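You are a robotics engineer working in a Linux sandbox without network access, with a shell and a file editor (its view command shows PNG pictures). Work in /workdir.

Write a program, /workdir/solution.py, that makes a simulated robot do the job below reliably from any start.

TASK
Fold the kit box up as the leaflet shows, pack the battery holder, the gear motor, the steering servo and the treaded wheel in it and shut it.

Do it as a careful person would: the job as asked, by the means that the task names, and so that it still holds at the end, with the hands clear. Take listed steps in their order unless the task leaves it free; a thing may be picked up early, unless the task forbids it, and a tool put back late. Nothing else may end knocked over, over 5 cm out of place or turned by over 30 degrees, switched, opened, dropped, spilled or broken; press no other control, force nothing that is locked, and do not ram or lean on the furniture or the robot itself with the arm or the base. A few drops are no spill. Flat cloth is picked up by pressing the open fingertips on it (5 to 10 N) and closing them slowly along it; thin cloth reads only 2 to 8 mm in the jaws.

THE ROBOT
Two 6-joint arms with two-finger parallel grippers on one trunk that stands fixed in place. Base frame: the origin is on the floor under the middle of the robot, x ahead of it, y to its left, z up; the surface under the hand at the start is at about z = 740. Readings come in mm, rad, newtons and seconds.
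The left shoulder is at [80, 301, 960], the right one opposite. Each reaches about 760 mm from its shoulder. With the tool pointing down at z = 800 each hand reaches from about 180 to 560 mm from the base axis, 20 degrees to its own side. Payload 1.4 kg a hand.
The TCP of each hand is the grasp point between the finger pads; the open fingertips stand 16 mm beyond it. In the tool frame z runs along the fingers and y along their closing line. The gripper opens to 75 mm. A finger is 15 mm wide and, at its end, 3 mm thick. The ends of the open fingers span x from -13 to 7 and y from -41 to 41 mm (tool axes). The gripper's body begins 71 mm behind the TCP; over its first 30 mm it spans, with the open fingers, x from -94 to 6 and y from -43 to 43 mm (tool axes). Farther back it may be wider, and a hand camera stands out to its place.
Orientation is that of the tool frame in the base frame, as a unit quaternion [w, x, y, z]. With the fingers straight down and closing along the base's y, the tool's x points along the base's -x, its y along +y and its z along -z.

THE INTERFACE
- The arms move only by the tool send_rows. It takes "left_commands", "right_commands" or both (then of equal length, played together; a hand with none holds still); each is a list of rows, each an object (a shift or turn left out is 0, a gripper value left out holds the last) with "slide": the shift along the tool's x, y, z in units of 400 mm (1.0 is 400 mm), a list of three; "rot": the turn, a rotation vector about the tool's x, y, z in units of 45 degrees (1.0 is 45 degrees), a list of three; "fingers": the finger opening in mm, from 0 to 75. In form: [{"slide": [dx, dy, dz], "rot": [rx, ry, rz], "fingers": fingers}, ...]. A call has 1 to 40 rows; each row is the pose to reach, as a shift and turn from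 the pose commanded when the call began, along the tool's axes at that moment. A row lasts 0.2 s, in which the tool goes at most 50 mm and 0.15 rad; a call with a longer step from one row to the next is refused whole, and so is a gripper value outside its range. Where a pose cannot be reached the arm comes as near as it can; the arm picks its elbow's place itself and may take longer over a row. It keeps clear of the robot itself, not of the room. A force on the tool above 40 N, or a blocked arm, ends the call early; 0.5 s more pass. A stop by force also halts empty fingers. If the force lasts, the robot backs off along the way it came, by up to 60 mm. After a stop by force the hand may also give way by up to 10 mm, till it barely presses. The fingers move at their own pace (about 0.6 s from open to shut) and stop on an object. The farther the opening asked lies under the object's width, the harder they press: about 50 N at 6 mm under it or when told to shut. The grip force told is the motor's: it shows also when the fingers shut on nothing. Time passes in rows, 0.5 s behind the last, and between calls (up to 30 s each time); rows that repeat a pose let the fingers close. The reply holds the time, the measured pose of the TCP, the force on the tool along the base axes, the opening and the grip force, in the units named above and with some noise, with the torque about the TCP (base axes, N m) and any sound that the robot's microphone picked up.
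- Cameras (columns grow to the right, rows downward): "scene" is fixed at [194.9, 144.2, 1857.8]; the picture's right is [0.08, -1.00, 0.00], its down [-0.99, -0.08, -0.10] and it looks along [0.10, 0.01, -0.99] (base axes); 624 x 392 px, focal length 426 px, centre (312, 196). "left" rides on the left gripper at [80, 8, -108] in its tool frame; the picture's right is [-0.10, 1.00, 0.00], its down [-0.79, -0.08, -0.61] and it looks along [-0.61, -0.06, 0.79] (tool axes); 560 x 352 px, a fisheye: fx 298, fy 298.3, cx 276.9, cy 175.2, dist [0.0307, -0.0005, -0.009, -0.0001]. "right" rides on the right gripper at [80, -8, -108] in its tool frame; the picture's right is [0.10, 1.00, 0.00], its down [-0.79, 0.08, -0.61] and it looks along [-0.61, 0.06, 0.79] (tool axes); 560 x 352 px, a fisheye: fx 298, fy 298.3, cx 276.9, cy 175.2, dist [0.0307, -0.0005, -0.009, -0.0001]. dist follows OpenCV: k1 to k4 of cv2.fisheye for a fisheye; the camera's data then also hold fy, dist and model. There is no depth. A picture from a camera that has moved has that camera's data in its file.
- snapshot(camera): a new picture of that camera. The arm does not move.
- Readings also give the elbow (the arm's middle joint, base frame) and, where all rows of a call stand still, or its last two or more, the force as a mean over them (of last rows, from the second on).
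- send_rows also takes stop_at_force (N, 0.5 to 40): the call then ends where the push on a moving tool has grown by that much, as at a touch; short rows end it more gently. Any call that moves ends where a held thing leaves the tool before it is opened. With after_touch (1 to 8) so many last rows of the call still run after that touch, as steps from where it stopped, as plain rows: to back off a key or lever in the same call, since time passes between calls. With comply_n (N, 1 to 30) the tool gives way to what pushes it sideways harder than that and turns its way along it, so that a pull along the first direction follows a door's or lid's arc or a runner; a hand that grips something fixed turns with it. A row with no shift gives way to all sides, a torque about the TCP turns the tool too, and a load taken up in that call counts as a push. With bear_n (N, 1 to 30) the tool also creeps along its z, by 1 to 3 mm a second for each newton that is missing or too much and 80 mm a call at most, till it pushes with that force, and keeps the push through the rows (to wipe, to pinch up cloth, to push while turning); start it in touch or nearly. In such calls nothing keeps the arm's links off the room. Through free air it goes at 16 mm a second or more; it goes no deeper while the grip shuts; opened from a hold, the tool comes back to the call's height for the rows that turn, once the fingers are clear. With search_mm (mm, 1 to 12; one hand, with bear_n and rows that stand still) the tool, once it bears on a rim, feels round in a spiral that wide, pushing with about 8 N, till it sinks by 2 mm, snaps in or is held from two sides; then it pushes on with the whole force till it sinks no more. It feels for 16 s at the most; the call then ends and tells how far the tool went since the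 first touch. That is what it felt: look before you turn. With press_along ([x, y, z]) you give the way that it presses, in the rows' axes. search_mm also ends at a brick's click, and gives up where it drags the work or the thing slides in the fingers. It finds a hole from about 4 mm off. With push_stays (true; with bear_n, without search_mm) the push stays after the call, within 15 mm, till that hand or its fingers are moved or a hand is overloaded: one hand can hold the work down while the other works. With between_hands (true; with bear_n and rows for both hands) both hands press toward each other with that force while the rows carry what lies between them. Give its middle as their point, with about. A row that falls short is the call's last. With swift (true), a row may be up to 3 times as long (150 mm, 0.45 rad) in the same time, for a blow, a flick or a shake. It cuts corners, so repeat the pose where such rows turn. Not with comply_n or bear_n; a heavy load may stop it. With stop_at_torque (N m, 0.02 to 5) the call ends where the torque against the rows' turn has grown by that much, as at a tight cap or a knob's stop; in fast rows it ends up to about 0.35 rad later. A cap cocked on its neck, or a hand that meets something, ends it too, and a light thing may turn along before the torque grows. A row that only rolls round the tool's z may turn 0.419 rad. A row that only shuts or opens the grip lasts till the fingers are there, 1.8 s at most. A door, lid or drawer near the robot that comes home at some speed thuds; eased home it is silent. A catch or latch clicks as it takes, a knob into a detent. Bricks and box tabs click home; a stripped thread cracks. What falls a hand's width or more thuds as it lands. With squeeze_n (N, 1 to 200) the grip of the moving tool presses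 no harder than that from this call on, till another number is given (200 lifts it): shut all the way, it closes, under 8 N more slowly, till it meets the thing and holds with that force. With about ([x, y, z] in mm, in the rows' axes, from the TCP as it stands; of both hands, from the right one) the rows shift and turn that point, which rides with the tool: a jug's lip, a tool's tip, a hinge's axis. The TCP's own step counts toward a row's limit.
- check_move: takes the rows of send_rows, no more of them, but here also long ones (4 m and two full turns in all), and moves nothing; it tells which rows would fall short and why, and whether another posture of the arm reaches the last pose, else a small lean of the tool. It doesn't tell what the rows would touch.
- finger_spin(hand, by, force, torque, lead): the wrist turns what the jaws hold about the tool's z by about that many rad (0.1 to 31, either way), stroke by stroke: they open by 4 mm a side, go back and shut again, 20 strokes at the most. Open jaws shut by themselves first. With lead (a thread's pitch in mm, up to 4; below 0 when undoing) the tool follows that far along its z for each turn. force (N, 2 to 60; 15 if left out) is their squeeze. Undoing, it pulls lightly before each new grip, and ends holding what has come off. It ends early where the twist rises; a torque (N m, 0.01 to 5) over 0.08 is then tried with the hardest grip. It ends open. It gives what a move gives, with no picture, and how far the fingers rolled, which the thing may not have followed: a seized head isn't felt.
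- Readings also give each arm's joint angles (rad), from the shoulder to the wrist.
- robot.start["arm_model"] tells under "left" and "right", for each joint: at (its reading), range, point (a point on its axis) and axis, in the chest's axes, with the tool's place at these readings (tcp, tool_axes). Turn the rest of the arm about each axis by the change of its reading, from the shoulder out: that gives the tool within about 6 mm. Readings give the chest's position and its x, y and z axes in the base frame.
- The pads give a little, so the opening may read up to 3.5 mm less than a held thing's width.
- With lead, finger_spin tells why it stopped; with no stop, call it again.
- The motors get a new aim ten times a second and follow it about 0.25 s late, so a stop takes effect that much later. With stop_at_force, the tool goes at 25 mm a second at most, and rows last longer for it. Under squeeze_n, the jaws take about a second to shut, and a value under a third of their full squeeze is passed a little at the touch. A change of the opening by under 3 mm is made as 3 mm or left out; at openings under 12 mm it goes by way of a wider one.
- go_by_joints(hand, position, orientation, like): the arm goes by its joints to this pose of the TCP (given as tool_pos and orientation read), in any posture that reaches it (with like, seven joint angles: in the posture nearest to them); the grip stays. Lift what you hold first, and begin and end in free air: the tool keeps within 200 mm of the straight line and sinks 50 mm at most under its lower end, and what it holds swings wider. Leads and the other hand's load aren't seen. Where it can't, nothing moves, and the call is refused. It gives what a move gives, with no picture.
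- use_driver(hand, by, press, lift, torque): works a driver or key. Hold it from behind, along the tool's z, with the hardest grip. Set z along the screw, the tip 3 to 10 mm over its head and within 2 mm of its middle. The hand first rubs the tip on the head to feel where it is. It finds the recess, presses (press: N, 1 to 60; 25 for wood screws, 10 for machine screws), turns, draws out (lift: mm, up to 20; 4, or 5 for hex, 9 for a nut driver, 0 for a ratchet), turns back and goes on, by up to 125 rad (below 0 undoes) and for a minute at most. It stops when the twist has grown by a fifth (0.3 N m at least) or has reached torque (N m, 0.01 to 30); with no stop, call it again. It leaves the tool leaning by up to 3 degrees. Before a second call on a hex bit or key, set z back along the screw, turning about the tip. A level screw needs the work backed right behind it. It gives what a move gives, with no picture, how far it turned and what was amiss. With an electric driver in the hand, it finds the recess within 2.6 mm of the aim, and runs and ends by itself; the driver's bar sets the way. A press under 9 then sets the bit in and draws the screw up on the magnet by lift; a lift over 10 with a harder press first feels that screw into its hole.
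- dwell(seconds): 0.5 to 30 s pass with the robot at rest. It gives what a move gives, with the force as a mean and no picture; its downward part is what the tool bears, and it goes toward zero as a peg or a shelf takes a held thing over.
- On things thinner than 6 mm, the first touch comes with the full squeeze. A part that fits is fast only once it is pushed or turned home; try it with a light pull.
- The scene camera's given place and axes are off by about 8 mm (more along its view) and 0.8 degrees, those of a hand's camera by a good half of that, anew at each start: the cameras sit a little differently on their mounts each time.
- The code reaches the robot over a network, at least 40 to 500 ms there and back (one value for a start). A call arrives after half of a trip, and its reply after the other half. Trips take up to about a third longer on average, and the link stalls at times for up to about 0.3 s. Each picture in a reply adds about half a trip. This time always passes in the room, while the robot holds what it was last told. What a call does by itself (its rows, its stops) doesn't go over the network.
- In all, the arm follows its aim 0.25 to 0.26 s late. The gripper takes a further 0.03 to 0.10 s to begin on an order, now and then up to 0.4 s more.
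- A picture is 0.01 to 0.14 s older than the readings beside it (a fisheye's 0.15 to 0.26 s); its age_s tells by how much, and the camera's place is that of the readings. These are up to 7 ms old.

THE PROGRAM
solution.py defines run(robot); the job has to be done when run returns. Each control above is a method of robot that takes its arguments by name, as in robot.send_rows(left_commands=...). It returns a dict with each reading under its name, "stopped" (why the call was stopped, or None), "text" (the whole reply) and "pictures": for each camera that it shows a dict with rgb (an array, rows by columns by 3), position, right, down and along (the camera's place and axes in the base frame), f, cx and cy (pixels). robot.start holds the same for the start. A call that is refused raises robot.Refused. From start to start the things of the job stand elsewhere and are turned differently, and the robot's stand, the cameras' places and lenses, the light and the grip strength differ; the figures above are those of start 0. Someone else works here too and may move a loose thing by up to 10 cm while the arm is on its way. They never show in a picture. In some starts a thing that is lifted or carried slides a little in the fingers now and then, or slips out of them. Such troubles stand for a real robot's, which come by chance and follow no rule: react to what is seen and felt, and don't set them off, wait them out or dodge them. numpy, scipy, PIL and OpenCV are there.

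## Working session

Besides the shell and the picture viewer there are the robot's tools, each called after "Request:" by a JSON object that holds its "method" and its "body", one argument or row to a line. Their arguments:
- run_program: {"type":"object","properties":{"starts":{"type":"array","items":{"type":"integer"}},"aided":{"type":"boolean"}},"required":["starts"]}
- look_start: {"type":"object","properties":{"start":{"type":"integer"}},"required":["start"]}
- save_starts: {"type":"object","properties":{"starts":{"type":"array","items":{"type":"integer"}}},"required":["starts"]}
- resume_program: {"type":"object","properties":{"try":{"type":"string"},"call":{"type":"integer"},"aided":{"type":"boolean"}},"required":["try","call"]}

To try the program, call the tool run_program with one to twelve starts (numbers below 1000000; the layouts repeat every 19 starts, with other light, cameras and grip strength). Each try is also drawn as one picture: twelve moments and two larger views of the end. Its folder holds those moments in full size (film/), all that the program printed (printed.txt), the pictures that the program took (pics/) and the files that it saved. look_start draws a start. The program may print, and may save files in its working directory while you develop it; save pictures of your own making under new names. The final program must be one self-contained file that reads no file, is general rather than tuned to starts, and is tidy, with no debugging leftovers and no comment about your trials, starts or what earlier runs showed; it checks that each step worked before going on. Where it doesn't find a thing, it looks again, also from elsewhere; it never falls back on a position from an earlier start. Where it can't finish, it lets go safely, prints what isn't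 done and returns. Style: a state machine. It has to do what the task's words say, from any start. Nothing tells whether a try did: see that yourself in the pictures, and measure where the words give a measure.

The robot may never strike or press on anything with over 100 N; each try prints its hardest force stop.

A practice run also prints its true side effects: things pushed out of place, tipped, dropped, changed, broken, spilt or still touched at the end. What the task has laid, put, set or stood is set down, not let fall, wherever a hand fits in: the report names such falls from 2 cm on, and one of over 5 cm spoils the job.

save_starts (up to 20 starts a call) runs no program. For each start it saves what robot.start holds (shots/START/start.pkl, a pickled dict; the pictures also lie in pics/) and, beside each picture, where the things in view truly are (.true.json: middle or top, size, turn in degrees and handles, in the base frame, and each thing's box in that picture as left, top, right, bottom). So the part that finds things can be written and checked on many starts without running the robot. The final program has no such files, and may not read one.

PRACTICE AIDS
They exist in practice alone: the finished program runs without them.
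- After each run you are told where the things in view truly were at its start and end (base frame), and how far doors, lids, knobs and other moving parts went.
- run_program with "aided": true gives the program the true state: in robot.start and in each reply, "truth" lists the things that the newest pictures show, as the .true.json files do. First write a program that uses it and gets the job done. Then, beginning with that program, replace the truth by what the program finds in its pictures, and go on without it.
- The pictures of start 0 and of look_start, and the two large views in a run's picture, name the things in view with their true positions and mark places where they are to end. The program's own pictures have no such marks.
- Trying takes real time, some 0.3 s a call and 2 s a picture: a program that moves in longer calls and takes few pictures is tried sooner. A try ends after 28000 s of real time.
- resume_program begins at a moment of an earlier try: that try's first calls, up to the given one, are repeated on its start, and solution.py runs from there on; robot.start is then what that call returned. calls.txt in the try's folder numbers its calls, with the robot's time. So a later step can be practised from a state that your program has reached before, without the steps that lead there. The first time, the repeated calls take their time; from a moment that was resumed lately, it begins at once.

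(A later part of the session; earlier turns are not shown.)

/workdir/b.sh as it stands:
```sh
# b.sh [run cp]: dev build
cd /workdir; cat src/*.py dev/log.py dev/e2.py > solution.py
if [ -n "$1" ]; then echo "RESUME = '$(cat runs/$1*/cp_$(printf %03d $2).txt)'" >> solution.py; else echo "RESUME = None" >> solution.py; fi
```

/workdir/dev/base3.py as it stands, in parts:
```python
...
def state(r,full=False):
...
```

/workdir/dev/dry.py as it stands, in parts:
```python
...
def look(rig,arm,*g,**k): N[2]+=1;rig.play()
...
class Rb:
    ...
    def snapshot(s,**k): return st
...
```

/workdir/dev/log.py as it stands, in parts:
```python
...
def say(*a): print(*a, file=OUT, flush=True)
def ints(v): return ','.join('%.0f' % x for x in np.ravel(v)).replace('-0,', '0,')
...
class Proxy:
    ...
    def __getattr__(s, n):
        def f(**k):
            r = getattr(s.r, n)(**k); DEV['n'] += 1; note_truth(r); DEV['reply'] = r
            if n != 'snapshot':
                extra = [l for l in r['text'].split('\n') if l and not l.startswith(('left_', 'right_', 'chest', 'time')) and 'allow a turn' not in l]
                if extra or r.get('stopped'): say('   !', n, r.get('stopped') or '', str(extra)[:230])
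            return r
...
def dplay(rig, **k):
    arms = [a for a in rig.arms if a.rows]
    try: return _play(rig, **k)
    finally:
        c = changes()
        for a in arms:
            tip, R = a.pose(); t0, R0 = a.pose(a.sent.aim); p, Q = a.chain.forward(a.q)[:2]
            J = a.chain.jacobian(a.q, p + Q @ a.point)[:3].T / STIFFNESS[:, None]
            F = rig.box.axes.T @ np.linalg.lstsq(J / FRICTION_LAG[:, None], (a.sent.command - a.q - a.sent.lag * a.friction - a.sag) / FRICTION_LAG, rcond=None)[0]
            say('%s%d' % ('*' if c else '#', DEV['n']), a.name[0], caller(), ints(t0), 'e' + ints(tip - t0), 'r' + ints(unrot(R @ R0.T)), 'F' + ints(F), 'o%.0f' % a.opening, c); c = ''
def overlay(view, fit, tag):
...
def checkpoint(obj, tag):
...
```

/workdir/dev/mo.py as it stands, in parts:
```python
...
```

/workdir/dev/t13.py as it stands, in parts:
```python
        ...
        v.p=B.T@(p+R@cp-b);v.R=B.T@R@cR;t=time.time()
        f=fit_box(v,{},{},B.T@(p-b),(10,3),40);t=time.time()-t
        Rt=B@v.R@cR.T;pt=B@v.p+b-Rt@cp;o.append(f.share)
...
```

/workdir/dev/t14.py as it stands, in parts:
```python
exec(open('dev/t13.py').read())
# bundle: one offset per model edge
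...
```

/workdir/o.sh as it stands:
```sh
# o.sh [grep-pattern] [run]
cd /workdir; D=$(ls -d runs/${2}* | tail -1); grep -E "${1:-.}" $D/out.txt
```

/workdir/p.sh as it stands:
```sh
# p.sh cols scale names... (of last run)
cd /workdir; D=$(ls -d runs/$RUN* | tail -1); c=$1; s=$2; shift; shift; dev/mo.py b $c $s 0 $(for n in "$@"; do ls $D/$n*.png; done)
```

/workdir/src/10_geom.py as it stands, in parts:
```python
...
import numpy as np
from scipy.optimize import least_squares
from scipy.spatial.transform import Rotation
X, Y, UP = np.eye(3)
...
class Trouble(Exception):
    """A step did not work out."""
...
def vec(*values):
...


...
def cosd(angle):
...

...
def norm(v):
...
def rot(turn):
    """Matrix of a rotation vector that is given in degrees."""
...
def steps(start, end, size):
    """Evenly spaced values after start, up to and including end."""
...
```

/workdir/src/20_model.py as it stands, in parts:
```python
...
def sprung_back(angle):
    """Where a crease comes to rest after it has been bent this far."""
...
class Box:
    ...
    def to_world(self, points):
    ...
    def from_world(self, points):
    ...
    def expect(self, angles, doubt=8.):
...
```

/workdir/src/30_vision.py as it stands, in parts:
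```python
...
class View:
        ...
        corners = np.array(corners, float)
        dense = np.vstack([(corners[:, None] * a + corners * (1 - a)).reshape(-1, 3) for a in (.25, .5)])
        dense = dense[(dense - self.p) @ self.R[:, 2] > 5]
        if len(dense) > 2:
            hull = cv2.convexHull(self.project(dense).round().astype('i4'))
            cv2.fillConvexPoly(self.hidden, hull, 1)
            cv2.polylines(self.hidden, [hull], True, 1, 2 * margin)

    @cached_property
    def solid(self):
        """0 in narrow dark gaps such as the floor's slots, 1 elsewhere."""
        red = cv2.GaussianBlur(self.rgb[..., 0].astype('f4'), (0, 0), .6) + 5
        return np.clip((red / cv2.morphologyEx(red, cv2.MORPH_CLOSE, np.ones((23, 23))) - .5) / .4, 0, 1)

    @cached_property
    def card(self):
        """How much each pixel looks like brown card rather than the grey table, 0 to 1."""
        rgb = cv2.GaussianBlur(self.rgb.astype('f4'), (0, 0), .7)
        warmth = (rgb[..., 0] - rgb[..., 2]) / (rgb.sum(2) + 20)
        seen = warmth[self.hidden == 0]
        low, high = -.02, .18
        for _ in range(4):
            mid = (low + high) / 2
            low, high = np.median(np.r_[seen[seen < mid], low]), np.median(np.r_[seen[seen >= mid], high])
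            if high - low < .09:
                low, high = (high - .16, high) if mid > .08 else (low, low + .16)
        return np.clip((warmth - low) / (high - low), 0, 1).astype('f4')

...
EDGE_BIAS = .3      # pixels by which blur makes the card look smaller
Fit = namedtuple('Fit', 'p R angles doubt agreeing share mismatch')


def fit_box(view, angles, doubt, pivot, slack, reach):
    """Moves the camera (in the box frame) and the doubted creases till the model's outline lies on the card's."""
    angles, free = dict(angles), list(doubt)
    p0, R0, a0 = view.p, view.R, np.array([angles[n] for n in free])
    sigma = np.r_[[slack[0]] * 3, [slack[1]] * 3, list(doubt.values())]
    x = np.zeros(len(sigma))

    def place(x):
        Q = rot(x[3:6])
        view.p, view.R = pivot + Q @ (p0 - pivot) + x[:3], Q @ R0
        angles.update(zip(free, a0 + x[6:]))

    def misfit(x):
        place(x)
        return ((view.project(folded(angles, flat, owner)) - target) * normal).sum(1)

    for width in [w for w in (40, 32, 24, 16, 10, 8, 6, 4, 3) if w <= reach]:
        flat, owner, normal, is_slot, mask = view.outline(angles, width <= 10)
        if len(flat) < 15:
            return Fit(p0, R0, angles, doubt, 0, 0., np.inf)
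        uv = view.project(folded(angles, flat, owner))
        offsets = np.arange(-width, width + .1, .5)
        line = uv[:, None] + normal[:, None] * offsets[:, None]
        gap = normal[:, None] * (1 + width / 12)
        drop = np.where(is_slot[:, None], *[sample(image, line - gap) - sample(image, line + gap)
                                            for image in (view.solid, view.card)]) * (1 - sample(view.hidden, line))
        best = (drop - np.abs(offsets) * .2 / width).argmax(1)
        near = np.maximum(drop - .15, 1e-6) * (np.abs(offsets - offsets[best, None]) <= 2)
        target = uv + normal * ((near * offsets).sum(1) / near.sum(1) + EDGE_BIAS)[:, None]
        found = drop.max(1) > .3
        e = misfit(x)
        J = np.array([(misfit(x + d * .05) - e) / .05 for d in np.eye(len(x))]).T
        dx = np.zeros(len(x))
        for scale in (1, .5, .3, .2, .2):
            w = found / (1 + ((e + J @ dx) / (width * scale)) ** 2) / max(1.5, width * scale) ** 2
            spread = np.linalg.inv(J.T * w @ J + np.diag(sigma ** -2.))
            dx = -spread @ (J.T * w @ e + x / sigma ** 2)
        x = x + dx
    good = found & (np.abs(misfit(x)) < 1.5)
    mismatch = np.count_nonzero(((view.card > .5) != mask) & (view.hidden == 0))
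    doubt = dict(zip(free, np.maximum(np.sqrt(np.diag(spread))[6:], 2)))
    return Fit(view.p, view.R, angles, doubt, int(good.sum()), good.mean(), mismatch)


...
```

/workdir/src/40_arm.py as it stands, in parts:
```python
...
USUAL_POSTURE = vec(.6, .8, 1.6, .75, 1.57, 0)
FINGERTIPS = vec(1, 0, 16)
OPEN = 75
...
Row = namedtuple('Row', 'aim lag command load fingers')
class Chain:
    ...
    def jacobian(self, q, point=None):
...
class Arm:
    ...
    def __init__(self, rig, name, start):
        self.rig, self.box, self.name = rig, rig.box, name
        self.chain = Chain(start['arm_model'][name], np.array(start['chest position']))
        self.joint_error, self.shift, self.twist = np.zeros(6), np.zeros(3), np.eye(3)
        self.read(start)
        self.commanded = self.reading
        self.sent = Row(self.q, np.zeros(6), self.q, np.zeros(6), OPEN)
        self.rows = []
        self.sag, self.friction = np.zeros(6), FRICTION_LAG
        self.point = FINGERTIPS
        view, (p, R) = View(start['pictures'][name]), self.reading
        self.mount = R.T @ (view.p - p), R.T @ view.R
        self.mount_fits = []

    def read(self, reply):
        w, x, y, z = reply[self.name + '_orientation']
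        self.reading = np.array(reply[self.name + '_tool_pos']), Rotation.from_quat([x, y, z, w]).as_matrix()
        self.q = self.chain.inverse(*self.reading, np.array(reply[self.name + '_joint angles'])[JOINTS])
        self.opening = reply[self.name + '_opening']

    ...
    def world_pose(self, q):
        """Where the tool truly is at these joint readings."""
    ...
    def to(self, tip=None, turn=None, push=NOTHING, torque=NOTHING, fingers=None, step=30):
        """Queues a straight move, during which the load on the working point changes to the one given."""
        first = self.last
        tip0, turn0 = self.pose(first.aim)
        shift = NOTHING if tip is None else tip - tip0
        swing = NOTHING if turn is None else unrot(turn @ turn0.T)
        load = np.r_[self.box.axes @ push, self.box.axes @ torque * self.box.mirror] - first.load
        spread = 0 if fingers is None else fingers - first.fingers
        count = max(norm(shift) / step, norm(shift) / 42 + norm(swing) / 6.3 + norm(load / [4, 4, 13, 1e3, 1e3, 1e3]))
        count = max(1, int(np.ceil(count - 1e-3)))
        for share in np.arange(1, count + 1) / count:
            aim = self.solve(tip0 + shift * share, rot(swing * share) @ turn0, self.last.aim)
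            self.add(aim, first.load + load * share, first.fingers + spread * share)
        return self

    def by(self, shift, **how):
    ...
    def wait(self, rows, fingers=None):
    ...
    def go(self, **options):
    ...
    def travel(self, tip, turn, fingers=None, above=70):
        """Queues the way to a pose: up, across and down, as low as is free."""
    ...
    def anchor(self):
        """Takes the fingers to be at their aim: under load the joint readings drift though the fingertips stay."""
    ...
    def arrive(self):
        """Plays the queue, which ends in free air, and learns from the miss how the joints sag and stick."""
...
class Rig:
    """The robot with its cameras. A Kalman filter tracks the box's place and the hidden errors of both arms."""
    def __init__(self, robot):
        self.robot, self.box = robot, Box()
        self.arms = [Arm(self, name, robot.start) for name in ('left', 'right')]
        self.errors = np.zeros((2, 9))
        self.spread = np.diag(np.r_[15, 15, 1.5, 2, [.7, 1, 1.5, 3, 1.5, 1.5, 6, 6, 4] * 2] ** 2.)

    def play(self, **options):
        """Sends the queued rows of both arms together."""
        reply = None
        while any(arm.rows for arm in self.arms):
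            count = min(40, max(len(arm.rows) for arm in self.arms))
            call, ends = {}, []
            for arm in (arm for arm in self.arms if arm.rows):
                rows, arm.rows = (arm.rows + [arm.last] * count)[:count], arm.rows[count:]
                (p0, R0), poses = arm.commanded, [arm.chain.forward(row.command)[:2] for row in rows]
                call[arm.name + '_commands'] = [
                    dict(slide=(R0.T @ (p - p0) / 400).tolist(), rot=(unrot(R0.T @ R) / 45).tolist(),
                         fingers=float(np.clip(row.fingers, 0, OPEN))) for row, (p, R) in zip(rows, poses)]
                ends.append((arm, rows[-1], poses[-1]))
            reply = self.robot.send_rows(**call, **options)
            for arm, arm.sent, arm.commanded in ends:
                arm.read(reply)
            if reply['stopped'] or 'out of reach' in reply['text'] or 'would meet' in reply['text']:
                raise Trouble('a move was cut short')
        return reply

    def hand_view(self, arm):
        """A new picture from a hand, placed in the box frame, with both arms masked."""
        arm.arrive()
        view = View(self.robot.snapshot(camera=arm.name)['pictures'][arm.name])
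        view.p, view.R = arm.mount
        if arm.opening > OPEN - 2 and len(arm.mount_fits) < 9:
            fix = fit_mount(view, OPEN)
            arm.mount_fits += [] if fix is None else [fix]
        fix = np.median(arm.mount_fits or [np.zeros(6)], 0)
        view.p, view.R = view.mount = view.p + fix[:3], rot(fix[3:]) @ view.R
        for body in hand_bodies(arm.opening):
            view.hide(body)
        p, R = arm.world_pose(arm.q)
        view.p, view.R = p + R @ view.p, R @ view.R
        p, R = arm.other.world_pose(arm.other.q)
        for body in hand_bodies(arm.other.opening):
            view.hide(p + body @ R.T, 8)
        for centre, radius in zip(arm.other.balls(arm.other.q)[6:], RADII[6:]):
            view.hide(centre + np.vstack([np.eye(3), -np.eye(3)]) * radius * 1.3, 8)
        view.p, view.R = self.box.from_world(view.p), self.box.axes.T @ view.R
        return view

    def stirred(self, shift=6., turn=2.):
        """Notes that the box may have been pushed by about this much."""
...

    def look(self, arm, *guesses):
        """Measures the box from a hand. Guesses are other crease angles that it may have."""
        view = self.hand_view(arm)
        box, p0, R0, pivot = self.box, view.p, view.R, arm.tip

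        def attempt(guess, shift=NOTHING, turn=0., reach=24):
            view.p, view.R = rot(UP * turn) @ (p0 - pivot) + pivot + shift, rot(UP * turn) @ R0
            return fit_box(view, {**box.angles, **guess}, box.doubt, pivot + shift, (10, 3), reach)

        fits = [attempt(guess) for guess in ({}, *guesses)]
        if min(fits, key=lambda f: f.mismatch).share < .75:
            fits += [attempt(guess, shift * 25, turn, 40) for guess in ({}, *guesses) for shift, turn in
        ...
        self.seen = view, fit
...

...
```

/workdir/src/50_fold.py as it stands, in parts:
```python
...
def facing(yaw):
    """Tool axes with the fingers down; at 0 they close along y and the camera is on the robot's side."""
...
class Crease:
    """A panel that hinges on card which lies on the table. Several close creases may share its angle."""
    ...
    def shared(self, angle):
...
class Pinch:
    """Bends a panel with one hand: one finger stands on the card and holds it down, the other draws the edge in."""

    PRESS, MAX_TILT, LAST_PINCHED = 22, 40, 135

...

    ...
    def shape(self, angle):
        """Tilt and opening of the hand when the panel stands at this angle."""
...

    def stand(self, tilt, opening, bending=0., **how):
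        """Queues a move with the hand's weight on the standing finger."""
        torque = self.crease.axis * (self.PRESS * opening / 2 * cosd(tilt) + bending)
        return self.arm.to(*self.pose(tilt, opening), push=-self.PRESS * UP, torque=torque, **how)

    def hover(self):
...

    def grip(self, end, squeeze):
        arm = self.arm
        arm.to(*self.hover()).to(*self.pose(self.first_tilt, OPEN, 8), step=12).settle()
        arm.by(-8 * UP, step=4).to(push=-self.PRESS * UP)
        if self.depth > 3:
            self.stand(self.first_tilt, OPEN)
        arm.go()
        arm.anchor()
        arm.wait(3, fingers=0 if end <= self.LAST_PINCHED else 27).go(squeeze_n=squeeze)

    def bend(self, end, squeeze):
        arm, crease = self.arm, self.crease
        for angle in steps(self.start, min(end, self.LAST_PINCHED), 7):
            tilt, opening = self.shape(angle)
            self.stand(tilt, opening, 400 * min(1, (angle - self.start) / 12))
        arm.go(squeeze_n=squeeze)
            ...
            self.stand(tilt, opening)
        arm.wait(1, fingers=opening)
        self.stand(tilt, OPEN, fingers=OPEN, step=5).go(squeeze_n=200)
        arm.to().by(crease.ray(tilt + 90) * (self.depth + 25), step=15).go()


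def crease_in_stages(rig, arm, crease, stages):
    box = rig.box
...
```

Request:
{"method": "run_program", "body": {
  "starts": [3],
  "aided": true
}}

```text
start 3: the program ran to its end; ended at 46 s after 17 calls; force stops 1, the hardest at 40 N; side effects: kit box is still touched; picture: runs/026_start3/film.png
truly, at the start (base frame, mm): kit box middle [357.0, -132.0, 741.0], turned -9.0 degrees; battery holder middle [438.0, -417.0, 749.0], turned 53.0 degrees; kit box inside top [357.0, -130.0, 743.0], turned -9.0 degrees; gear motor middle [441.0, 262.0, 749.0], turned -70.0 degrees; steering servo middle [284.0, 199.0, 749.0], turned -140.0 degrees; treaded wheel middle [612.0, -343.0, 749.0], turned 178.0 degrees; kit box left lid wing middle [291.0, 91.0, 741.0], turned to 0.0 degrees (shut 90.0, open 0.0); kit box left back ear middle [265.0, -11.0, 741.0], turned to 0.0 degrees (shut 90.0, open 0.0); kit box lid middle [390.0, 72.0, 741.0], turned to 0.0 degrees (shut 90.0, open 0.0); kit box back wall middle [374.0, -27.0, 741.0], turned to -0.0 degrees (shut 90.0, open 0.0); kit box lid flap middle [405.0, 167.0, 741.0], turned to 0.0 degrees (shut 90.0, open 0.0); kit box left side middle [248.0, -114.0, 741.0], turned to 0.0 degrees (shut 90.0, open 0.0); kit box right lid wing middle [489.0, 59.0, 741.0], turned to 0.0 degrees (shut 90.0, open 0.0); kit box right back ear middle [483.0, -45.0, 741.0], turned to 0.0 degrees (shut 90.0, open 0.0); kit box right side middle [466.0, -149.0, 741.0], turned to 0.0 degrees (shut 90.0, open 0.0); kit box left front ear middle [231.0, -220.0, 741.0], turned to -0.0 degrees (shut 90.0, open 0.0)
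truly, at the end (base frame, mm): kit box middle [345.0, -125.0, 742.0], turned -10.0 degrees; battery holder middle [438.0, -417.0, 749.0], turned 53.0 degrees; kit box inside top [345.0, -123.0, 743.0], turned -10.0 degrees; gear motor middle [441.0, 262.0, 749.0], turned -70.0 degrees; steering servo middle [284.0, 199.0, 749.0], turned -140.0 degrees; treaded wheel middle [612.0, -343.0, 749.0], turned 178.0 degrees; kit box right side middle [451.0, -143.0, 753.0], turned to 28.7 degrees (shut 90.0, open 0.0); kit box right front ear middle [433.0, -249.0, 753.0], turned to 0.0 degrees (shut 90.0, open 0.0); kit box front wall middle [327.0, -229.0, 742.0], turned to 0.4 degrees (shut 90.0, open 0.0); kit box right back ear middle [468.0, -39.0, 753.0], turned to 0.0 degrees (shut 90.0, open 0.0); kit box wall top middle [322.0, -256.0, 742.0], turned to -0.0 degrees (shut 90.0, open 0.0); kit box back wall middle [362.0, -20.0, 742.0], turned to 0.0 degrees (shut 90.0, open 0.0); kit box inner wall middle [318.0, -283.0, 742.0], turned to -0.0 degrees (shut 90.0, open 0.0); kit box left side middle [236.0, -106.0, 742.0], turned to 0.0 degrees (shut 90.0, open 0.0); kit box left front ear middle [218.0, -212.0, 742.0], turned to 0.0 degrees (shut 90.0, open 0.0); kit box right lid wing middle [479.0, 65.0, 742.0], turned to 0.1 degrees (shut 90.0, open 0.0)
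truly, parts that move: kit box left lid wing turns from 90 (shut) to 0 (open) degrees: 0 at the start, 0 to 0 on the way, 0 at the end; kit box left back ear turns from 90 (shut) to 0 (open) degrees: 0 at the start, 0 to 0 on the way, 0 at the end; kit box lid turns from 90 (shut) to 0 (open) degrees: 0 at the start, 0 to 0 on the way, 0 at the end; kit box back wall turns from 90 (shut) to 0 (open) degrees: -0 at the start, -0 to 0.4 on the way, 0 at the end; kit box lid flap turns from 90 (shut) to 0 (open) degrees: 0 at the start, 0 to 0 on the way, 0 at the end; kit box left side turns from 90 (shut) to 0 (open) degrees: 0 at the start, 0 to 0 on the way, 0 at the end; kit box right lid wing turns from 90 (shut) to 0 (open) degrees: 0 at the start, 0 to 0.1 on the way, 0.1 at the end; kit box right back ear turns from 90 (shut) to 0 (open) degrees: 0 at the start, 0 to 0 on the way, 0 at the end
```

```bash
cd /workdir && sh o.sh
```

```text
#1 l main -176,500,180 e0,-2,1 r0,0,0 F0,0,-1 o75 
#2 r crease_in_stages 102,-20,19 e-2,3,-2 r0,0,0 F0,0,0 o75 
L3 r crease_in_stages 190/1.00/7934 d9,-1,0 r0,-2,2 boxerr2,-5,-0
#4 r grip 102,-20,9 e-2,-2,-2 r0,0,-0 F0,0,1 o75 
#5 r grip 102,-20,9 e-1,-1,-1 r0,0,0 F0,0,0 o75 
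#6 r grip 102,-20,2 e-1,2,-2 r1,0,0 F0,0,-21 o75 
#7 r grip 102,-20,2 e-2,0,0 r0,0,0 F0,0,-21 o68 
*8 r bend 89,-20,22 e-6,-2,-8 r0,1,-0 F1,0,-16 o40 box=360,-132,741,-9,0 s+=6
#9 r bend 94,-20,25 e1,-2,-1 r0,0,-0 F0,0,-18 o74 
#10 r bend 79,-20,45 e2,0,2 r0,0,-0 F0,0,0 o75 
== CP 10 56
#11 r crease_in_stages 98,-20,38 e1,0,2 r0,0,-0 F0,0,-1 o75 
L12 r crease_in_stages 187/0.95/8173 d-5,3,-3 r1,1,0 boxerr2,-6,-0 s+ 24~3(6)
#13 r grip 98,-20,11 e1,0,1 r0,0,-0 F0,0,-0 o75 
#14 r grip 98,-20,3 e-1,0,-4 r0,1,-0 F3,0,-20 o75 
*15 r grip 98,-20,3 e-1,0,-0 r0,0,-0 F3,0,-21 o72 s+=8
*16 r bend 70,-20,11 e15,1,5 r1,-3,-1 F-5,1,-16 o45 box=348,-126,741,-10,0 s+=48
   ! send_rows stopped in row 3 (right hand): the force on the tool passed its limit at 40 N (the readings are from after the stop); the commanded pose is now the measured one ['stops so far: 1, the hardest at 40 N', 'stopped in row 3 (right hand): the force on the tool passed its limit at 40 N (the readings are from after the stop); the commanded pose is now the measured one']
*17 r bend 89,-20,27 e-3,4,-7 r1,-4,-1 F3,-3,-28 o37 box=345,-125,742,-10,0 s+=29
Traceback (most recent call last):
<run_path>.Trouble: a move was cut short
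```

```bash
cd /workdir && python3 - <<'E'
p='src/50_fold.py';s=open(p).read()
s=s.replace("PRESS, MAX_TILT, LAST_PINCHED = 22, 40, 135","PRESS, DRAW, MAX_TILT, LAST_PINCHED = 25, 6, 40, 135")
s=s.replace("cosd(tilt) + bending)","cosd(tilt) + 400 * bending)").replace("def stand(self, tilt, opening, bending=0., **how)","def stand(self, tilt, opening, bending=0., draw=DRAW, **how)").replace("push=-self.PRESS * UP, torque","push=-self.PRESS * UP - draw * self.crease.out, torque")
s=s.replace("self.stand(self.first_tilt, OPEN)","self.stand(self.first_tilt, OPEN, draw=0)")
s=s.replace("self.stand(tilt, OPEN, fingers=OPEN, step=5).go(squeeze_n=200)","self.stand(tilt, OPEN, draw=0, fingers=OPEN, step=5).go()").replace("arm.wait(1, fingers=opening)","arm.wait(1, fingers=arm.opening)")
s=s.replace("min(end, self.LAST_PINCHED), 7)","min(end, self.LAST_PINCHED), 4)")
s=s.replace('''    def grip(self''','''    def survey(self):
        """A pose from which the camera, swung outward, sees how high the edge stands."""
        tip, turn = self.hover()[0], self.crease.turn
        return tip + self.crease.out * 12 + UP * 8, rot(np.cross(turn[:, 0], self.crease.out) * 30) @ turn

    def grip(self''')
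a=s.index("def crease_in_stages")
s=s[:a]+'''def crease_in_stages(rig, arm, crease, wanted, tries=5):
    box = rig.box
    arm.point = FINGERTIPS
    guesses = []
    for _ in range(tries + 1):
        arm.travel(*Pinch(arm, crease, 20).survey(), fingers=OPEN)
        rig.look(arm, *guesses)
        checkpoint(rig, crease.names)
        before = crease.angle
        if before > wanted or _ == tries:
            return
        pinch = Pinch(arm, crease, 20)
        end, squeeze = (60 + before * 2.7, 13) if before < 27 else (135, 13) if before < 42 else (180, 16)
        pinch.grip(end, squeeze)
        pinch.bend(end, squeeze)
        after = sprung_back(end / len(crease.names)) * len(crease.names)
        box.expect(crease.shared(after), 12)
        guesses = [crease.shared(before), crease.shared((before + after) / 2)]
        rig.stirred()


'''
open(p,'w').write(s)
p='dev/log.py';s=open(p).read()
s=s.replace("'F' + ints(F), ","'F' + ints(F) + '/%.0f' % norm(DEV['reply'][a.name + '_ft_force']), ").replace("'o%.0f' % a.opening, c)","'o%.0f' % a.opening + ('/%.0f' % DEV['reply'][a.name + '_finger_force']).replace('/0', '').replace('/-0', ''), c)").replace("r.get('stopped') or '', str(extra)[:230]","str(extra)[:200]")
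open(p,'w').write(s)
E
cat > dev/e2.py <<'E'
def main(robot, rig):
    if rig is None:
        rig = Rig(robot); rig.box.origin[:2] = TRUE['box'][:2] + [8, -8]; rig.box.yaw = TRUE['box'][3] + 1
    L, R = rig.arms; box = rig.box
    L.travel(box.from_world(vec(260, 380, 920)), facing(0)).go()
    for s, n in ((1, 'side+'), (-1, 'side-')):
        crease_in_stages(rig, R, Crease(box, [n], (86.5 * s, -20), X * s, 47.5, 90), 85, 3)
E
sh b.sh; python3 dev/dry.py 4
```

```text
dry ok calls,rows,looks [49, 2383, 8]
```

```bash
cd /workdir && sed -i 's/opening, 400 \* min/opening, min/' src/50_fold.py; sh b.sh; python3 dev/dry.py 4
```

```text
dry ok calls,rows,looks [49, 491, 8]
```

Request:
{"method": "run_program", "body": {
  "starts": [4],
  "aided": true
}}

```text
start 4: the program ran to its end; ended at 36 s after 13 calls; force stops 1, the hardest at 40 N; side effects: kit box is still touched; picture: runs/027_start4/film.png
truly, at the start (base frame, mm): kit box middle [373.0, -151.0, 741.0], turned -11.0 degrees; battery holder middle [637.0, -412.0, 749.0], turned 123.0 degrees; kit box inside top [373.0, -150.0, 743.0], turned -11.0 degrees; gear motor middle [601.0, -103.0, 749.0], turned 98.0 degrees; steering servo middle [600.0, 260.0, 749.0], turned 34.0 degrees; treaded wheel middle [394.0, -480.0, 749.0], turned -176.0 degrees; kit box left lid wing middle [314.0, 73.0, 741.0], turned to 0.0 degrees (shut 90.0, open 0.0); kit box left back ear middle [285.0, -27.0, 741.0], turned to 0.0 degrees (shut 90.0, open 0.0); kit box lid middle [412.0, 51.0, 741.0], turned to 0.0 degrees (shut 90.0, open 0.0); kit box back wall middle [393.0, -47.0, 741.0], turned to -0.0 degrees (shut 90.0, open 0.0); kit box left front ear middle [244.0, -235.0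, 741.0], turned to -0.0 degrees (shut 90.0, open 0.0); kit box wall top middle [347.0, -282.0, 741.0], turned to -0.0 degrees (shut 90.0, open 0.0); kit box front wall middle [352.0, -255.0, 741.0], turned to -0.0 degrees (shut 90.0, open 0.0); kit box inner wall middle [342.0, -308.0, 741.0], turned to 0.0 degrees (shut 90.0, open 0.0); kit box left side middle [264.0, -130.0, 741.0], turned to 0.0 degrees (shut 90.0, open 0.0); kit box lid flap middle [431.0, 145.0, 741.0], turned to 0.0 degrees (shut 90.0, open 0.0)
truly, at the end (base frame, mm): kit box middle [371.0, -150.0, 741.0], turned -11.0 degrees; battery holder middle [637.0, -412.0, 749.0], turned 123.0 degrees; kit box inside top [372.0, -149.0, 743.0], turned -11.0 degrees; gear motor middle [601.0, -103.0, 749.0], turned 98.0 degrees; steering servo middle [600.0, 260.0, 749.0], turned 34.0 degrees; treaded wheel middle [394.0, -480.0, 749.0], turned -176.0 degrees; kit box right side middle [479.0, -171.0, 748.0], turned to 14.7 degrees (shut 90.0, open 0.0); kit box right front ear middle [459.0, -277.0, 748.0], turned to 0.0 degrees (shut 90.0, open 0.0); kit box right back ear middle [499.0, -68.0, 748.0], turned to 0.0 degrees (shut 90.0, open 0.0); kit box front wall middle [351.0, -254.0, 742.0], turned to 0.1 degrees (shut 90.0, open 0.0); kit box wall top middle [346.0, -281.0, 742.0], turned to -0.0 degrees (shut 90.0, open 0.0); kit box back wall middle [392.0, -46.0, 742.0], turned to 0.0 degrees (shut 90.0, open 0.0); kit box inner wall middle [341.0, -307.0, 742.0], turned to -0.0 degrees (shut 90.0, open 0.0); kit box left side middle [263.0, -129.0, 742.0], turned to 0.0 degrees (shut 90.0, open 0.0); kit box left front ear middle [242.0, -234.0, 742.0], turned to 0.1 degrees (shut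 90.0, open 0.0); kit box right lid wing middle [510.0, 36.0, 742.0], turned to 0.0 degrees (shut 90.0, open 0.0)
truly, parts that move: kit box left lid wing turns from 90 (shut) to 0 (open) degrees: 0 at the start, 0 to 0 on the way, 0 at the end; kit box left back ear turns from 90 (shut) to 0 (open) degrees: 0 at the start, 0 to 0 on the way, 0 at the end; kit box lid turns from 90 (shut) to 0 (open) degrees: 0 at the start, 0 to 0 on the way, 0 at the end; kit box back wall turns from 90 (shut) to 0 (open) degrees: -0 at the start, -0 to -0 on the way, 0 at the end; kit box left front ear turns from 90 (shut) to 0 (open) degrees: -0 at the start, -0 to 0.1 on the way, 0.1 at the end; kit box wall top turns from 90 (shut) to 0 (open) degrees: -0 at the start, -0 to -0 on the way, -0 at the end; kit box front wall turns from 90 (shut) to 0 (open) degrees: -0 at the start, -0 to 0.1 on the way, 0.1 at the end; kit box inner wall turns from 90 (shut) to 0 (open) degrees: 0 at the start, 0 to 0 on the way, -0 at the end
```

```bash
cd /workdir && sh o.sh | grep -v "^#.* crease_in\|==" | sed 's/crease_in_stages//'
```

```text
#1 l main -213,510,180 e-1,1,0 r0,0,0 F0,0,0/2 o75 
L3 r  127/0.83/10494 d11,0,5 r0,-3,3 boxerr2,-5,-1
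#4 r grip 102,-20,9 e1,0,-0 r0,0,-0 F0,0,-0/1 o75 
#5 r grip 102,-20,2 e-1,0,-1 r0,0,-0 F0,0,-24/26 o74 
*6 r grip 102,-20,2 e4,0,-0 r0,0,-0 F0,0,-24/27 o62/8 box=377,-152,741,-11,0
*7 r bend 88,-20,22 e-5,0,-9 r1,1,-0 F-6,0,-17/19 o33 box=373,-151,741,-11,0 s+=15
#8 r bend 93,-20,27 e4,0,0 r1,-1,-1 F-1,1,-20/19 o74 
*9 r bend 77,-20,46 e1,-1,-1 r0,0,0 F-1,0,1/4 o75 box=371,-150,742,-11,0
L11 r  129/0.83/10158 d-1,3,-6 r-1,0,0 boxerr3,-7,-1 s+ 17~2(15)
#12 r grip 100,-20,11 e0,0,-0 r0,0,-0 F0,0,0/1 o75 
   ! send_rows ['stops so far: 1, the hardest at 40 N', 'stopped in row 4 (right hand): the force on the tool passed its limit at 40 N (the readings are from after the stop); the commanded pose is now the measured o
#13 r grip 100,-20,3 e-3,-1,-3 r0,1,-0 F4,0,-23/1 o75 
Traceback (most recent call last):
<run_path>.Trouble: a move was cut short
```

```bash
cd /workdir && sh p.sh 2 1.3 look003 look011; ls runs/027_start4 runs/027_start4/film; tail -3 runs/027_start4/calls.txt | cut -c1-400
```

```text
runs/027_start4:
calls.txt
cp_003.txt
cp_011.txt
film
film.png
look003r.png
look011r.png
out.txt
pics
printed.txt
solution.py

runs/027_start4/film:
00_0s.png
01_0s.png
02_9s.png
03_9s.png
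04_20s.png
05_20s.png
06_26s.png
07_26s.png
08_32s.png
09_32s.png
10_36s.png
11_36s.png
11 31.9 s snapshot
12 34.7 s send_rows
13 36.2 s send_rows
```

View /workdir/view/b.png

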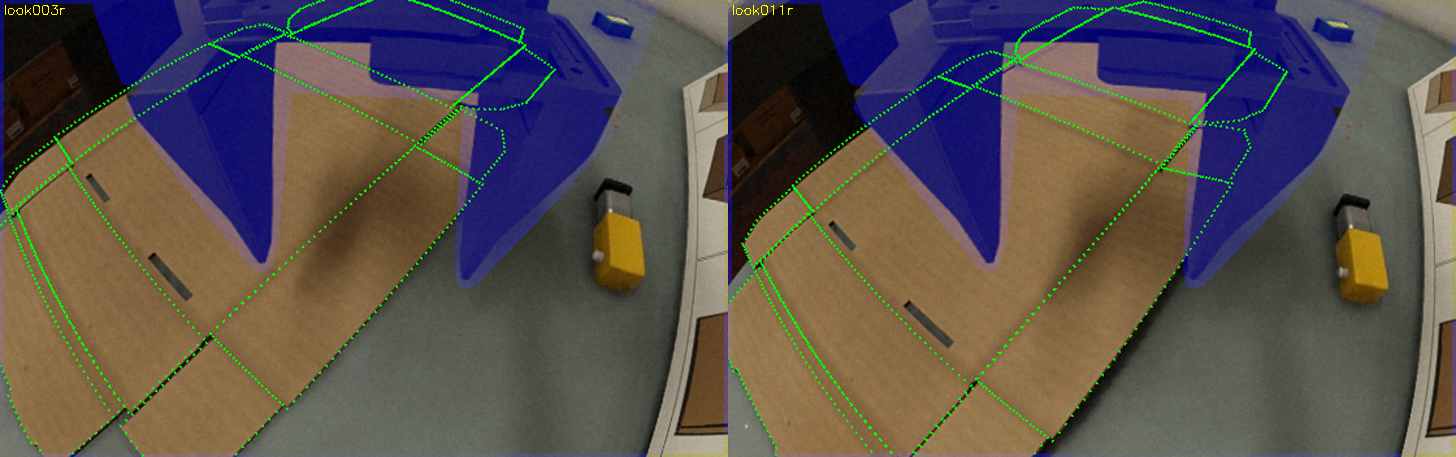

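```bash
cd /workdir && python3 - <<'E'
import pickle,numpy as np
for l in pickle.load(open('runs/021_start3/log.pkl','rb')):
    r=l[-1]
    if 'right_opening' in r: print(r['time'],r['right_opening'],r['right_finger_force'],r['right_ft_force'],r['right_ft_torque'],r['right_tool_pos'],[t['now'] for t in r['truth'] if t['name'].endswith(' side')])
E
grep -n "crack(" runs/021_start3/solution.py | tail -1
```

```text
2.2 74.9 0.1 [1.1, -0.3, 0.5] [0.0, 0.0, 0.01] [219.8, -508.8, 1003.9] []
8.4 74.9 0.2 [0.6, -0.1, 1.3] [-0.01, 0.07, -0.02] [455.7, -156.4, 763.6] [0.0, 0.0]
10.1 74.9 0.0 [1.4, -2.1, 24.7] [0.01, 0.88, -0.02] [453.8, -155.7, 755.8] [0.0, 0.0]
10.9 74.9 0.1 [3.0, 0.1, 25.8] [-0.03, 0.84, -0.13] [452.2, -156.4, 754.4] [0.0, 0.0]
16.9 70.2 9.1 [2.8, 0.4, 24.6] [0.03, 0.72, -0.05] [450.9, -155.5, 754.7] [-0.0, 0.0]
18.9 55.1 0.3 [-2.2, 1.9, 23.0] [-0.03, 0.57, -0.04] [446.1, -155.8, 758.7] [0.0, 0.0]
20.0 40.0 0.1 [-1.8, 1.4, 20.0] [0.07, 0.47, 0.05] [438.2, -154.8, 759.3] [0.0, 0.0]
21.0 24.4 0.2 [-0.6, 1.6, 17.9] [0.04, 0.21, 0.0] [430.8, -154.0, 758.5] [0.0, 0.0]
22.2 0.0 5.6 [0.6, 1.4, 12.3] [-0.02, -0.02, 0.05] [420.2, -152.8, 753.0] [0.0, 0.0]
23.4 0.0 5.6 [3.5, 0.6, 8.2] [-0.03, -0.06, 0.05] [414.4, -151.7, 750.5] [0.0, 0.0]
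24.6 73.6 0.1 [6.2, -3.1, 14.8] [-0.06, 0.09, 0.07] [434.7, -155.1, 772.1] [0.1, 0.0]
25.9 74.9 0.0 [0.1, -1.1, -0.2] [-0.07, -0.03, -0.01] [441.3, -155.7, 777.1] [0.1, 0.0]
28.1 74.9 0.1 [-1.8, -1.2, 1.4] [-0.03, -0.04, -0.01] [460.5, -158.3, 808.1] [0.1, 0.0]
30.9 74.9 0.0 [1.7, 0.1, 0.5] [0.0, 0.06, 0.01] [253.8, -123.8, 766.0] [0.0, 0.1]
32.5 74.6 0.0 [2.9, -0.7, 26.5] [-0.03, 0.96, -0.01] [251.6, -124.0, 757.3] [0.0, 0.1]
33.3 74.6 0.1 [4.1, -0.1, 25.2] [0.02, 0.85, -0.09] [251.1, -123.7, 757.2] [0.0, 0.1]
39.4 58.2 9.5 [-1.6, -0.1, 24.7] [0.02, -0.3, 0.0] [247.6, -123.6, 756.7] [0.0, 0.1]
40.7 58.0 7.1 [-1.2, -0.9, 26.0] [-0.08, -1.0, -0.02] [249.6, -123.9, 761.5] [10.1, 0.1]
41.7 56.9 7.8 [0.1, 1.1, 24.8] [-0.14, -1.0, 0.07] [253.0, -123.5, 766.4] [19.8, 0.1]
43.2 56.2 9.8 [-0.1, -0.2, 25.3] [-0.1, -0.82, 0.02] [257.2, -123.3, 770.3] [29.9, 0.1]
44.9 51.5 6.0 [0.7, 0.0, 24.2] [-0.08, -0.63, -0.04] [262.8, -123.0, 774.4] [43.2, 0.1]
46.1 44.7 2.1 [-1.2, 0.6, 23.6] [-0.05, -0.42, -0.02] [266.4, -123.8, 775.4] [51.5, 0.1]
47.4 72.8 0.1 [-2.0, 1.2, 25.1] [0.01, -0.36, -0.02] [259.6, -121.9, 786.1] [22.1, 0.1]
48.6 74.4 0.1 [0.9, 0.3, 4.1] [0.05, -0.1, -0.04] [250.2, -122.1, 790.1] [22.1, 0.1]
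51.2 74.6 0.0 [1.6, 2.2, -0.8] [-0.02, 0.02, 0.03] [237.3, -122.1, 810.8] [22.1, 0.1]
153:        crack(R,H,u,48.5,Rz(90)@DOWN,(10,20,30,45,60))
```

```bash
cd /workdir && python3 - <<'E'
p='src/30_vision.py';s=open(p).read()
s=s.replace("'p R angles doubt agreeing share mismatch'","'p R move spread angles doubt agreeing share mismatch'")
s=s.replace("def fit_box(view, angles, doubt, pivot, slack, reach):","def fit_box(view, angles, doubt, pivot, prior, reach, first_move):")
s=s.replace('''on the card's."""
    angles, free''','''on the card's.

    A move is a shift and a turn about the pivot; prior is its covariance; reach is how many pixels to search.
    """
    angles, free''')
s=s.replace('''    sigma = np.r_[[slack[0]] * 3, [slack[1]] * 3, list(doubt.values())]
    x = np.zeros(len(sigma))
''','''    stiffness = np.linalg.inv(block_diag(prior, *[d * d for d in doubt.values()]))
    x = np.r_[first_move, np.zeros(len(free))]
''').replace("np.diag(sigma ** -2.))","stiffness)").replace("x / sigma ** 2","stiffness @ x").replace("Fit(p0, R0, angles","Fit(p0, R0, x[:6], prior, angles").replace("Fit(view.p, view.R, angles","Fit(view.p, view.R, x[:6], spread[:6, :6], angles")
s=s.replace('''        return np.clip((warmth - low) / (high - low), 0, 1).astype('f4')''','''        warm = np.clip((warmth - low) / (high - low), 0, 1)
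        lit = np.percentile(np.r_[rgb[..., 0][(warm > .5) & (self.hidden == 0)], 100], 70)
        return (warm * np.clip(rgb[..., 0] / lit * 6 - .8, 0, 1)).astype('f4')''')
open(p,'w').write(s)
p='src/10_geom.py';s=open(p).read();s=s.replace("from scipy.opt","from scipy.linalg import block_diag\nfrom scipy.opt");open(p,'w').write(s)
p='src/40_arm.py';s=open(p).read()
s=s.replace("[4, 4, 13, 1e3","[4, 4, 8, 1e3")
s=s.replace('''                raise Trouble('a move was cut short')''','''                for arm, _, _ in ends:
                    arm.rows, arm.commanded = [], arm.reading
                    arm.sent = Row(arm.q, np.zeros(6), arm.q, np.zeros(6), arm.sent.fingers)
                raise Trouble('a move was cut short')''')
s=s.replace("        self.errors = np.zeros((2, 9))\n","").replace("        self.joint_error, self.shift, self.twist = np.zeros(6), np.zeros(3), np.eye(3)\n","        self.assume(np.zeros(9))\n")
s=s.replace('''    def read(self, reply):''','''    def assume(self, errors):
        """Sets the hidden errors: an offset for each joint (degrees) and the tool's shift in the usual posture."""
        self.errors, self.joint_error, self.twist = errors, np.radians(errors[:6]), np.eye(3)
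        self.shift = errors[6:] - self.chain.jacobian(USUAL_POSTURE)[:3] @ self.joint_error

    def read(self, reply):''')
s=s.replace("        arm.arrive()\n        view","        arm.arrive().assume(arm.errors)\n        view")
a=s.index("    def look(")
s=s[:a]+'''    def sensitivity(self, arm):
        """How the tool's pose in the box frame depends on the filter's state."""
        box, J = self.box, arm.chain.jacobian(arm.q)
        H, first = np.zeros((6, 22)), 4 + 9 * self.arms.index(arm)
        H[:3, :3] = -np.eye(3)
        H[:, 3] = -np.r_[np.radians(np.cross(UP, arm.world_pose(arm.q)[0] - box.origin)), UP]
        H[:, first:first + 6] = np.vstack([np.radians(J - arm.chain.jacobian(USUAL_POSTURE))[:3], J[3:]])
        H[:3, first + 6:first + 9] = np.eye(3)
        return block_diag(box.axes, box.axes * box.mirror).T @ H

    def look(self, arm, *guesses):
        """Measures the box from a hand. Guesses are other crease angles that it may have."""
        view = self.hand_view(arm)
        box, H, camera = self.box, self.sensitivity(arm), (view.p, view.R)
        pivot = box.from_world(arm.world_pose(arm.q)[0])
        wide = np.diag([25, 25, 0, 0, 0, 12])[[0, 1, 2, 5]]
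        for reach, moves in ((24, np.zeros((1, 6))), (40, np.vstack([wide, -wide]))):
            prior = H @ self.spread @ H.T + np.diag(np.repeat([2., .6], 3) ** 2)
            fits = []
            for guess, move in product(({}, *guesses), moves):
                view.p, view.R = camera
                fits.append(fit_box(view, {**box.angles, **guess}, box.doubt, pivot, prior, reach, move))
            fit = min(fits, key=lambda f: f.mismatch)
            if fit.share > .7:
                break
            self.stirred(20, 8)
        self.seen = view, fit
        if fit.share < .5 or fit.agreeing < 25:
            raise Trouble('the box does not look as it should')
        view.p, view.R, box.angles, box.doubt = fit.p, fit.R, fit.angles, fit.doubt
        gain = self.spread @ H.T @ np.linalg.inv(prior)
        change, self.spread = gain @ fit.move, self.spread - gain @ (prior - fit.spread) @ gain.T
        box.origin, box.yaw = box.origin + change[:3], box.yaw + change[3]
        for each, errors in zip(self.arms, change[4:].reshape(2, 9)):
            each.assume(each.errors + errors)
        (p, R), seen = arm.world_pose(arm.q), box.axes @ fit.R @ view.mount[1].T
        arm.shift, arm.twist = arm.shift + box.to_world(fit.p) - seen @ view.mount[0] - p, seen @ R.T
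        return view


'''
open(p,'w').write(s)
p='src/10_geom.py';s=open(p).read();s=s.replace("cached_property\n","cached_property\nfrom itertools import product\n");open(p,'w').write(s)
p='src/50_fold.py';s=open(p).read()
s=s.replace("= 25, 6, 40","= 24, 5, 40").replace('''        arm.by(-8 * UP, step=4).to(push=-self.PRESS * UP)
        if self.depth > 3:
            self.stand(self.first_tilt, OPEN, draw=0)
        arm.go()
        arm.anchor()
        arm.wait(3,''','''        arm.by(-8 * UP, step=4)
        self.stand(self.first_tilt, OPEN, -.8 if self.depth < 6 else 0, draw=0).go()
        arm.anchor()
        arm.wait(1,''')
s=s.replace("(60 + before * 2.7, 13) if before < 27 else (135, 13) if before < 42 else (180, 16)","(60 + before * 2.7, 18) if before < 27 else (135, 18) if before < 42 else (180, 22)")
open(p,'w').write(s)
p='dev/t13.py';s=open(p).read();s=s.replace("(10,3),40)","np.diag(np.repeat([100.,9],3)),40,np.zeros(6))");open(p,'w').write(s)
E
sh b.sh; python3 dev/dry.py 4
```

```text
dry ok calls,rows,looks [49, 481, 8]
```

Request:
{"method": "run_program", "body": {
  "starts": [4],
  "aided": true
}}

```text
start 4: the program ran to its end; ended at 91 s after 32 calls; force stops 0; side effects: kit box is still touched; picture: runs/028_start4/film.png
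truly, at the start (base frame, mm): kit box middle [373.0, -151.0, 741.0], turned -11.0 degrees; battery holder middle [637.0, -412.0, 749.0], turned 123.0 degrees; kit box inside top [373.0, -150.0, 743.0], turned -11.0 degrees; gear motor middle [601.0, -103.0, 749.0], turned 98.0 degrees; steering servo middle [600.0, 260.0, 749.0], turned 34.0 degrees; treaded wheel middle [394.0, -480.0, 749.0], turned -176.0 degrees; kit box left lid wing middle [314.0, 73.0, 741.0], turned to 0.0 degrees (shut 90.0, open 0.0); kit box left back ear middle [285.0, -27.0, 741.0], turned to 0.0 degrees (shut 90.0, open 0.0); kit box lid middle [412.0, 51.0, 741.0], turned to 0.0 degrees (shut 90.0, open 0.0); kit box back wall middle [393.0, -47.0, 741.0], turned to -0.0 degrees (shut 90.0, open 0.0); kit box left front ear middle [244.0, -235.0, 741.0], turned to -0.0 degrees (shut 90.0, open 0.0); kit box wall top middle [347.0, -282.0, 741.0], turned to -0.0 degrees (shut 90.0, open 0.0); kit box front wall middle [352.0, -255.0, 741.0], turned to -0.0 degrees (shut 90.0, open 0.0); kit box inner wall middle [342.0, -308.0, 741.0], turned to 0.0 degrees (shut 90.0, open 0.0); kit box left side middle [264.0, -130.0, 741.0], turned to 0.0 degrees (shut 90.0, open 0.0); kit box lid flap middle [431.0, 145.0, 741.0], turned to 0.0 degrees (shut 90.0, open 0.0)
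truly, at the end (base frame, mm): kit box middle [348.0, -141.0, 741.0], turned -12.0 degrees; battery holder middle [637.0, -412.0, 749.0], turned 123.0 degrees; kit box inside top [348.0, -139.0, 743.0], turned -12.0 degrees; gear motor middle [601.0, -103.0, 749.0], turned 98.0 degrees; steering servo middle [600.0, 260.0, 749.0], turned 34.0 degrees; treaded wheel middle [394.0, -480.0, 749.0], turned -176.0 degrees; kit box left side middle [240.0, -118.0, 742.0], turned to 0.1 degrees (shut 90.0, open 0.0); kit box left front ear middle [218.0, -224.0, 742.0], turned to 0.2 degrees (shut 90.0, open 0.0); kit box left back ear middle [261.0, -15.0, 742.0], turned to 0.1 degrees (shut 90.0, open 0.0); kit box front wall middle [326.0, -244.0, 742.0], turned to 0.1 degrees (shut 90.0, open 0.0); kit box wall top middle [321.0, -271.0, 742.0], turned to -0.0 degrees (shut 90.0, open 0.0); kit box back wall middle [369.0, -37.0, 742.0], turned to 0.0 degrees (shut 90.0, open 0.0); kit box inner wall middle [315.0, -298.0, 742.0], turned to -0.0 degrees (shut 90.0, open 0.0); kit box right side middle [441.0, -160.0, 764.0], turned to 68.4 degrees (shut 90.0, open 0.0); kit box right front ear middle [419.0, -265.0, 764.0], turned to 0.0 degrees (shut 90.0, open 0.0); kit box left lid wing middle [292.0, 85.0, 742.0], turned to 0.0 degrees (shut 90.0, open 0.0)
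truly, parts that move: kit box left lid wing turns from 90 (shut) to 0 (open) degrees: 0 at the start, 0 to 0 on the way, 0 at the end; kit box left back ear turns from 90 (shut) to 0 (open) degrees: 0 at the start, 0 to 0.1 on the way, 0.1 at the end; kit box lid turns from 90 (shut) to 0 (open) degrees: 0 at the start, 0 to 0 on the way, 0 at the end; kit box back wall turns from 90 (shut) to 0 (open) degrees: -0 at the start, -0 to 0.1 on the way, 0 at the end; kit box left front ear turns from 90 (shut) to 0 (open) degrees: -0 at the start, -0 to 0.2 on the way, 0.2 at the end; kit box wall top turns from 90 (shut) to 0 (open) degrees: -0 at the start, -0 to -0 on the way, -0 at the end; kit box front wall turns from 90 (shut) to 0 (open) degrees: -0 at the start, -0 to 0.1 on the way, 0.1 at the end; kit box inner wall turns from 90 (shut) to 0 (open) degrees: 0 at the start, 0 to 0 on the way, -0 at the end
```

```bash
cd /workdir && sh o.sh | grep -v "^#.* crease_in\|==" | sed 's/crease_in_stages//'
```

```text
#1 l main -213,510,180 e-1,1,0 r0,0,0 F0,0,0/2 o75 
L3 r  152/0.97/8554 d11,0,4 r0,-2,3 boxerr1,-5,-1
#4 r grip 102,-20,9 e0,0,0 r0,0,0 F0,0,0/2 o75 
#5 r grip 102,-20,2 e0,1,-2 r0,-1,-1 F2,0,-23/26 o74 
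*6 r grip 102,-20,2 e0,0,0 r0,0,0 F2,0,-22/26 o67/16 box=375,-152,741,-11,0
*7 r bend 88,-20,22 e-6,0,-9 r1,2,-0 F-5,0,-17/18 o34 s+=15
*8 r bend 93,-20,27 e3,1,-0 r1,0,-1 F-1,1,-19/19 o74 box=373,-151,741,-11,0
#9 r bend 77,-20,46 e1,1,0 r0,0,0 F0,0,0/3 o75 
L11 r  146/0.94/7784 d-1,2,-1 r0,-1,-1 boxerr2,-5,-1 s+ 15~2(15)
#12 r grip 100,-20,11 e1,0,1 r0,0,-0 F0,0,-1/2 o75 
#13 r grip 100,-20,3 e-1,0,-2 r0,0,-0 F4,0,-23/26 o75 
#14 r grip 100,-20,3 e-2,-1,-0 r0,0,-0 F4,0,-23/26 o69/16 
*15 r bend 79,-20,16 e4,-1,-2 r1,-1,-1 F-6,1,-18/24 o43/17 box=362,-146,741,-12,0 s+=58
*16 r bend 91,-20,27 e5,0,1 r1,-1,-1 F-1,1,-19/18 o74 s+=29
#17 r bend 69,-20,54 e1,2,-1 r0,0,0 F0,0,0/2 o75 
L19 r  138/0.91/7496 d10,0,-2 r0,0,1 boxerr4,-6,-1 s+ 33~2(29)
#20 r grip 96,-20,12 e0,1,-0 r0,0,0 F0,0,-1/1 o75 
#21 r grip 96,-20,4 e-1,1,-2 r0,0,-0 F3,0,-23/26 o75 
*22 r grip 96,-20,4 e-9,-2,-1 r-1,2,-0 F4,0,-24/27 o27/5 s+=72
*23 r bend 66,-20,10 e-5,-1,-7 r0,2,1 F-6,0,-17/25 o3/18 box=348,-141,741,-12,0 s+=124
*24 r bend 87,-20,27 e2,0,-0 r0,0,-1 F1,0,-21/20 o73 s+=68
#25 r bend 58,-20,62 e-1,-1,-1 r0,0,0 F0,0,1/4 o75 
L27 r  185/0.75/6118 d15,-2,-2 r0,0,-1 boxerr4,-6,-1 s+ 71~2(68)
L29 r  121/0.81/13265 d5,-1,1 r-1,0,0 boxerr1,-5,-1
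#30 r grip -102,-20,9 e0,-3,0 r0,0,0 F0,0,1/1 o75 
#31 r grip -102,-20,9 e1,0,-1 r0,0,-0 F0,0,-0/2 o75 
   ! send_rows ["right hand out of reach, approached as far as the arm can: row 6 (row 6: the arm would meet the robot's body; short by 7.0 mm and 0.017 rad)"]
#32 r grip -101,-18,1 e0,0,0 r0,0,0 F0,0,-0/19 o74 
Traceback (most recent call last):
<run_path>.Trouble: a move was cut short
```

```bash
cd /workdir && sed -i "s|'/%.0f' % norm(DEV\['reply'\]\[a.name + '_ft_force'\])|'/' + ints(-rig.box.axes.T @ DEV['reply'][a.name + '_ft_force'])|; s|'F' + ints(F) + '/' + |'F' + |" dev/log.py; cat > dev/e2.py <<'E'
def main(robot, rig):
    L, R = rig.arms; box = rig.box
    p = Pinch(R, Crease(box, ['side+'], (86.5, -20), X, 47.5, 90), 20); p.grip(100, 15); a0 = p.start
    for a1 in (27, 38, 48, 58, 68, 80, 95):
        for a in steps(a0, a1, 4): p.stand(*p.shape(a), min(1, (a - p.start) / 12), draw=0)
        R.go(squeeze_n=15); a0 = a1; say('  plan', a1, ints(p.shape(a1)), np.round(DEV['reply']['right_ft_torque'], 2).tolist())
        if a1 in (27, 48, 68, 95): robot.snapshot(camera='right')
E
sh b.sh 028 11
```

```text
(no output)
```

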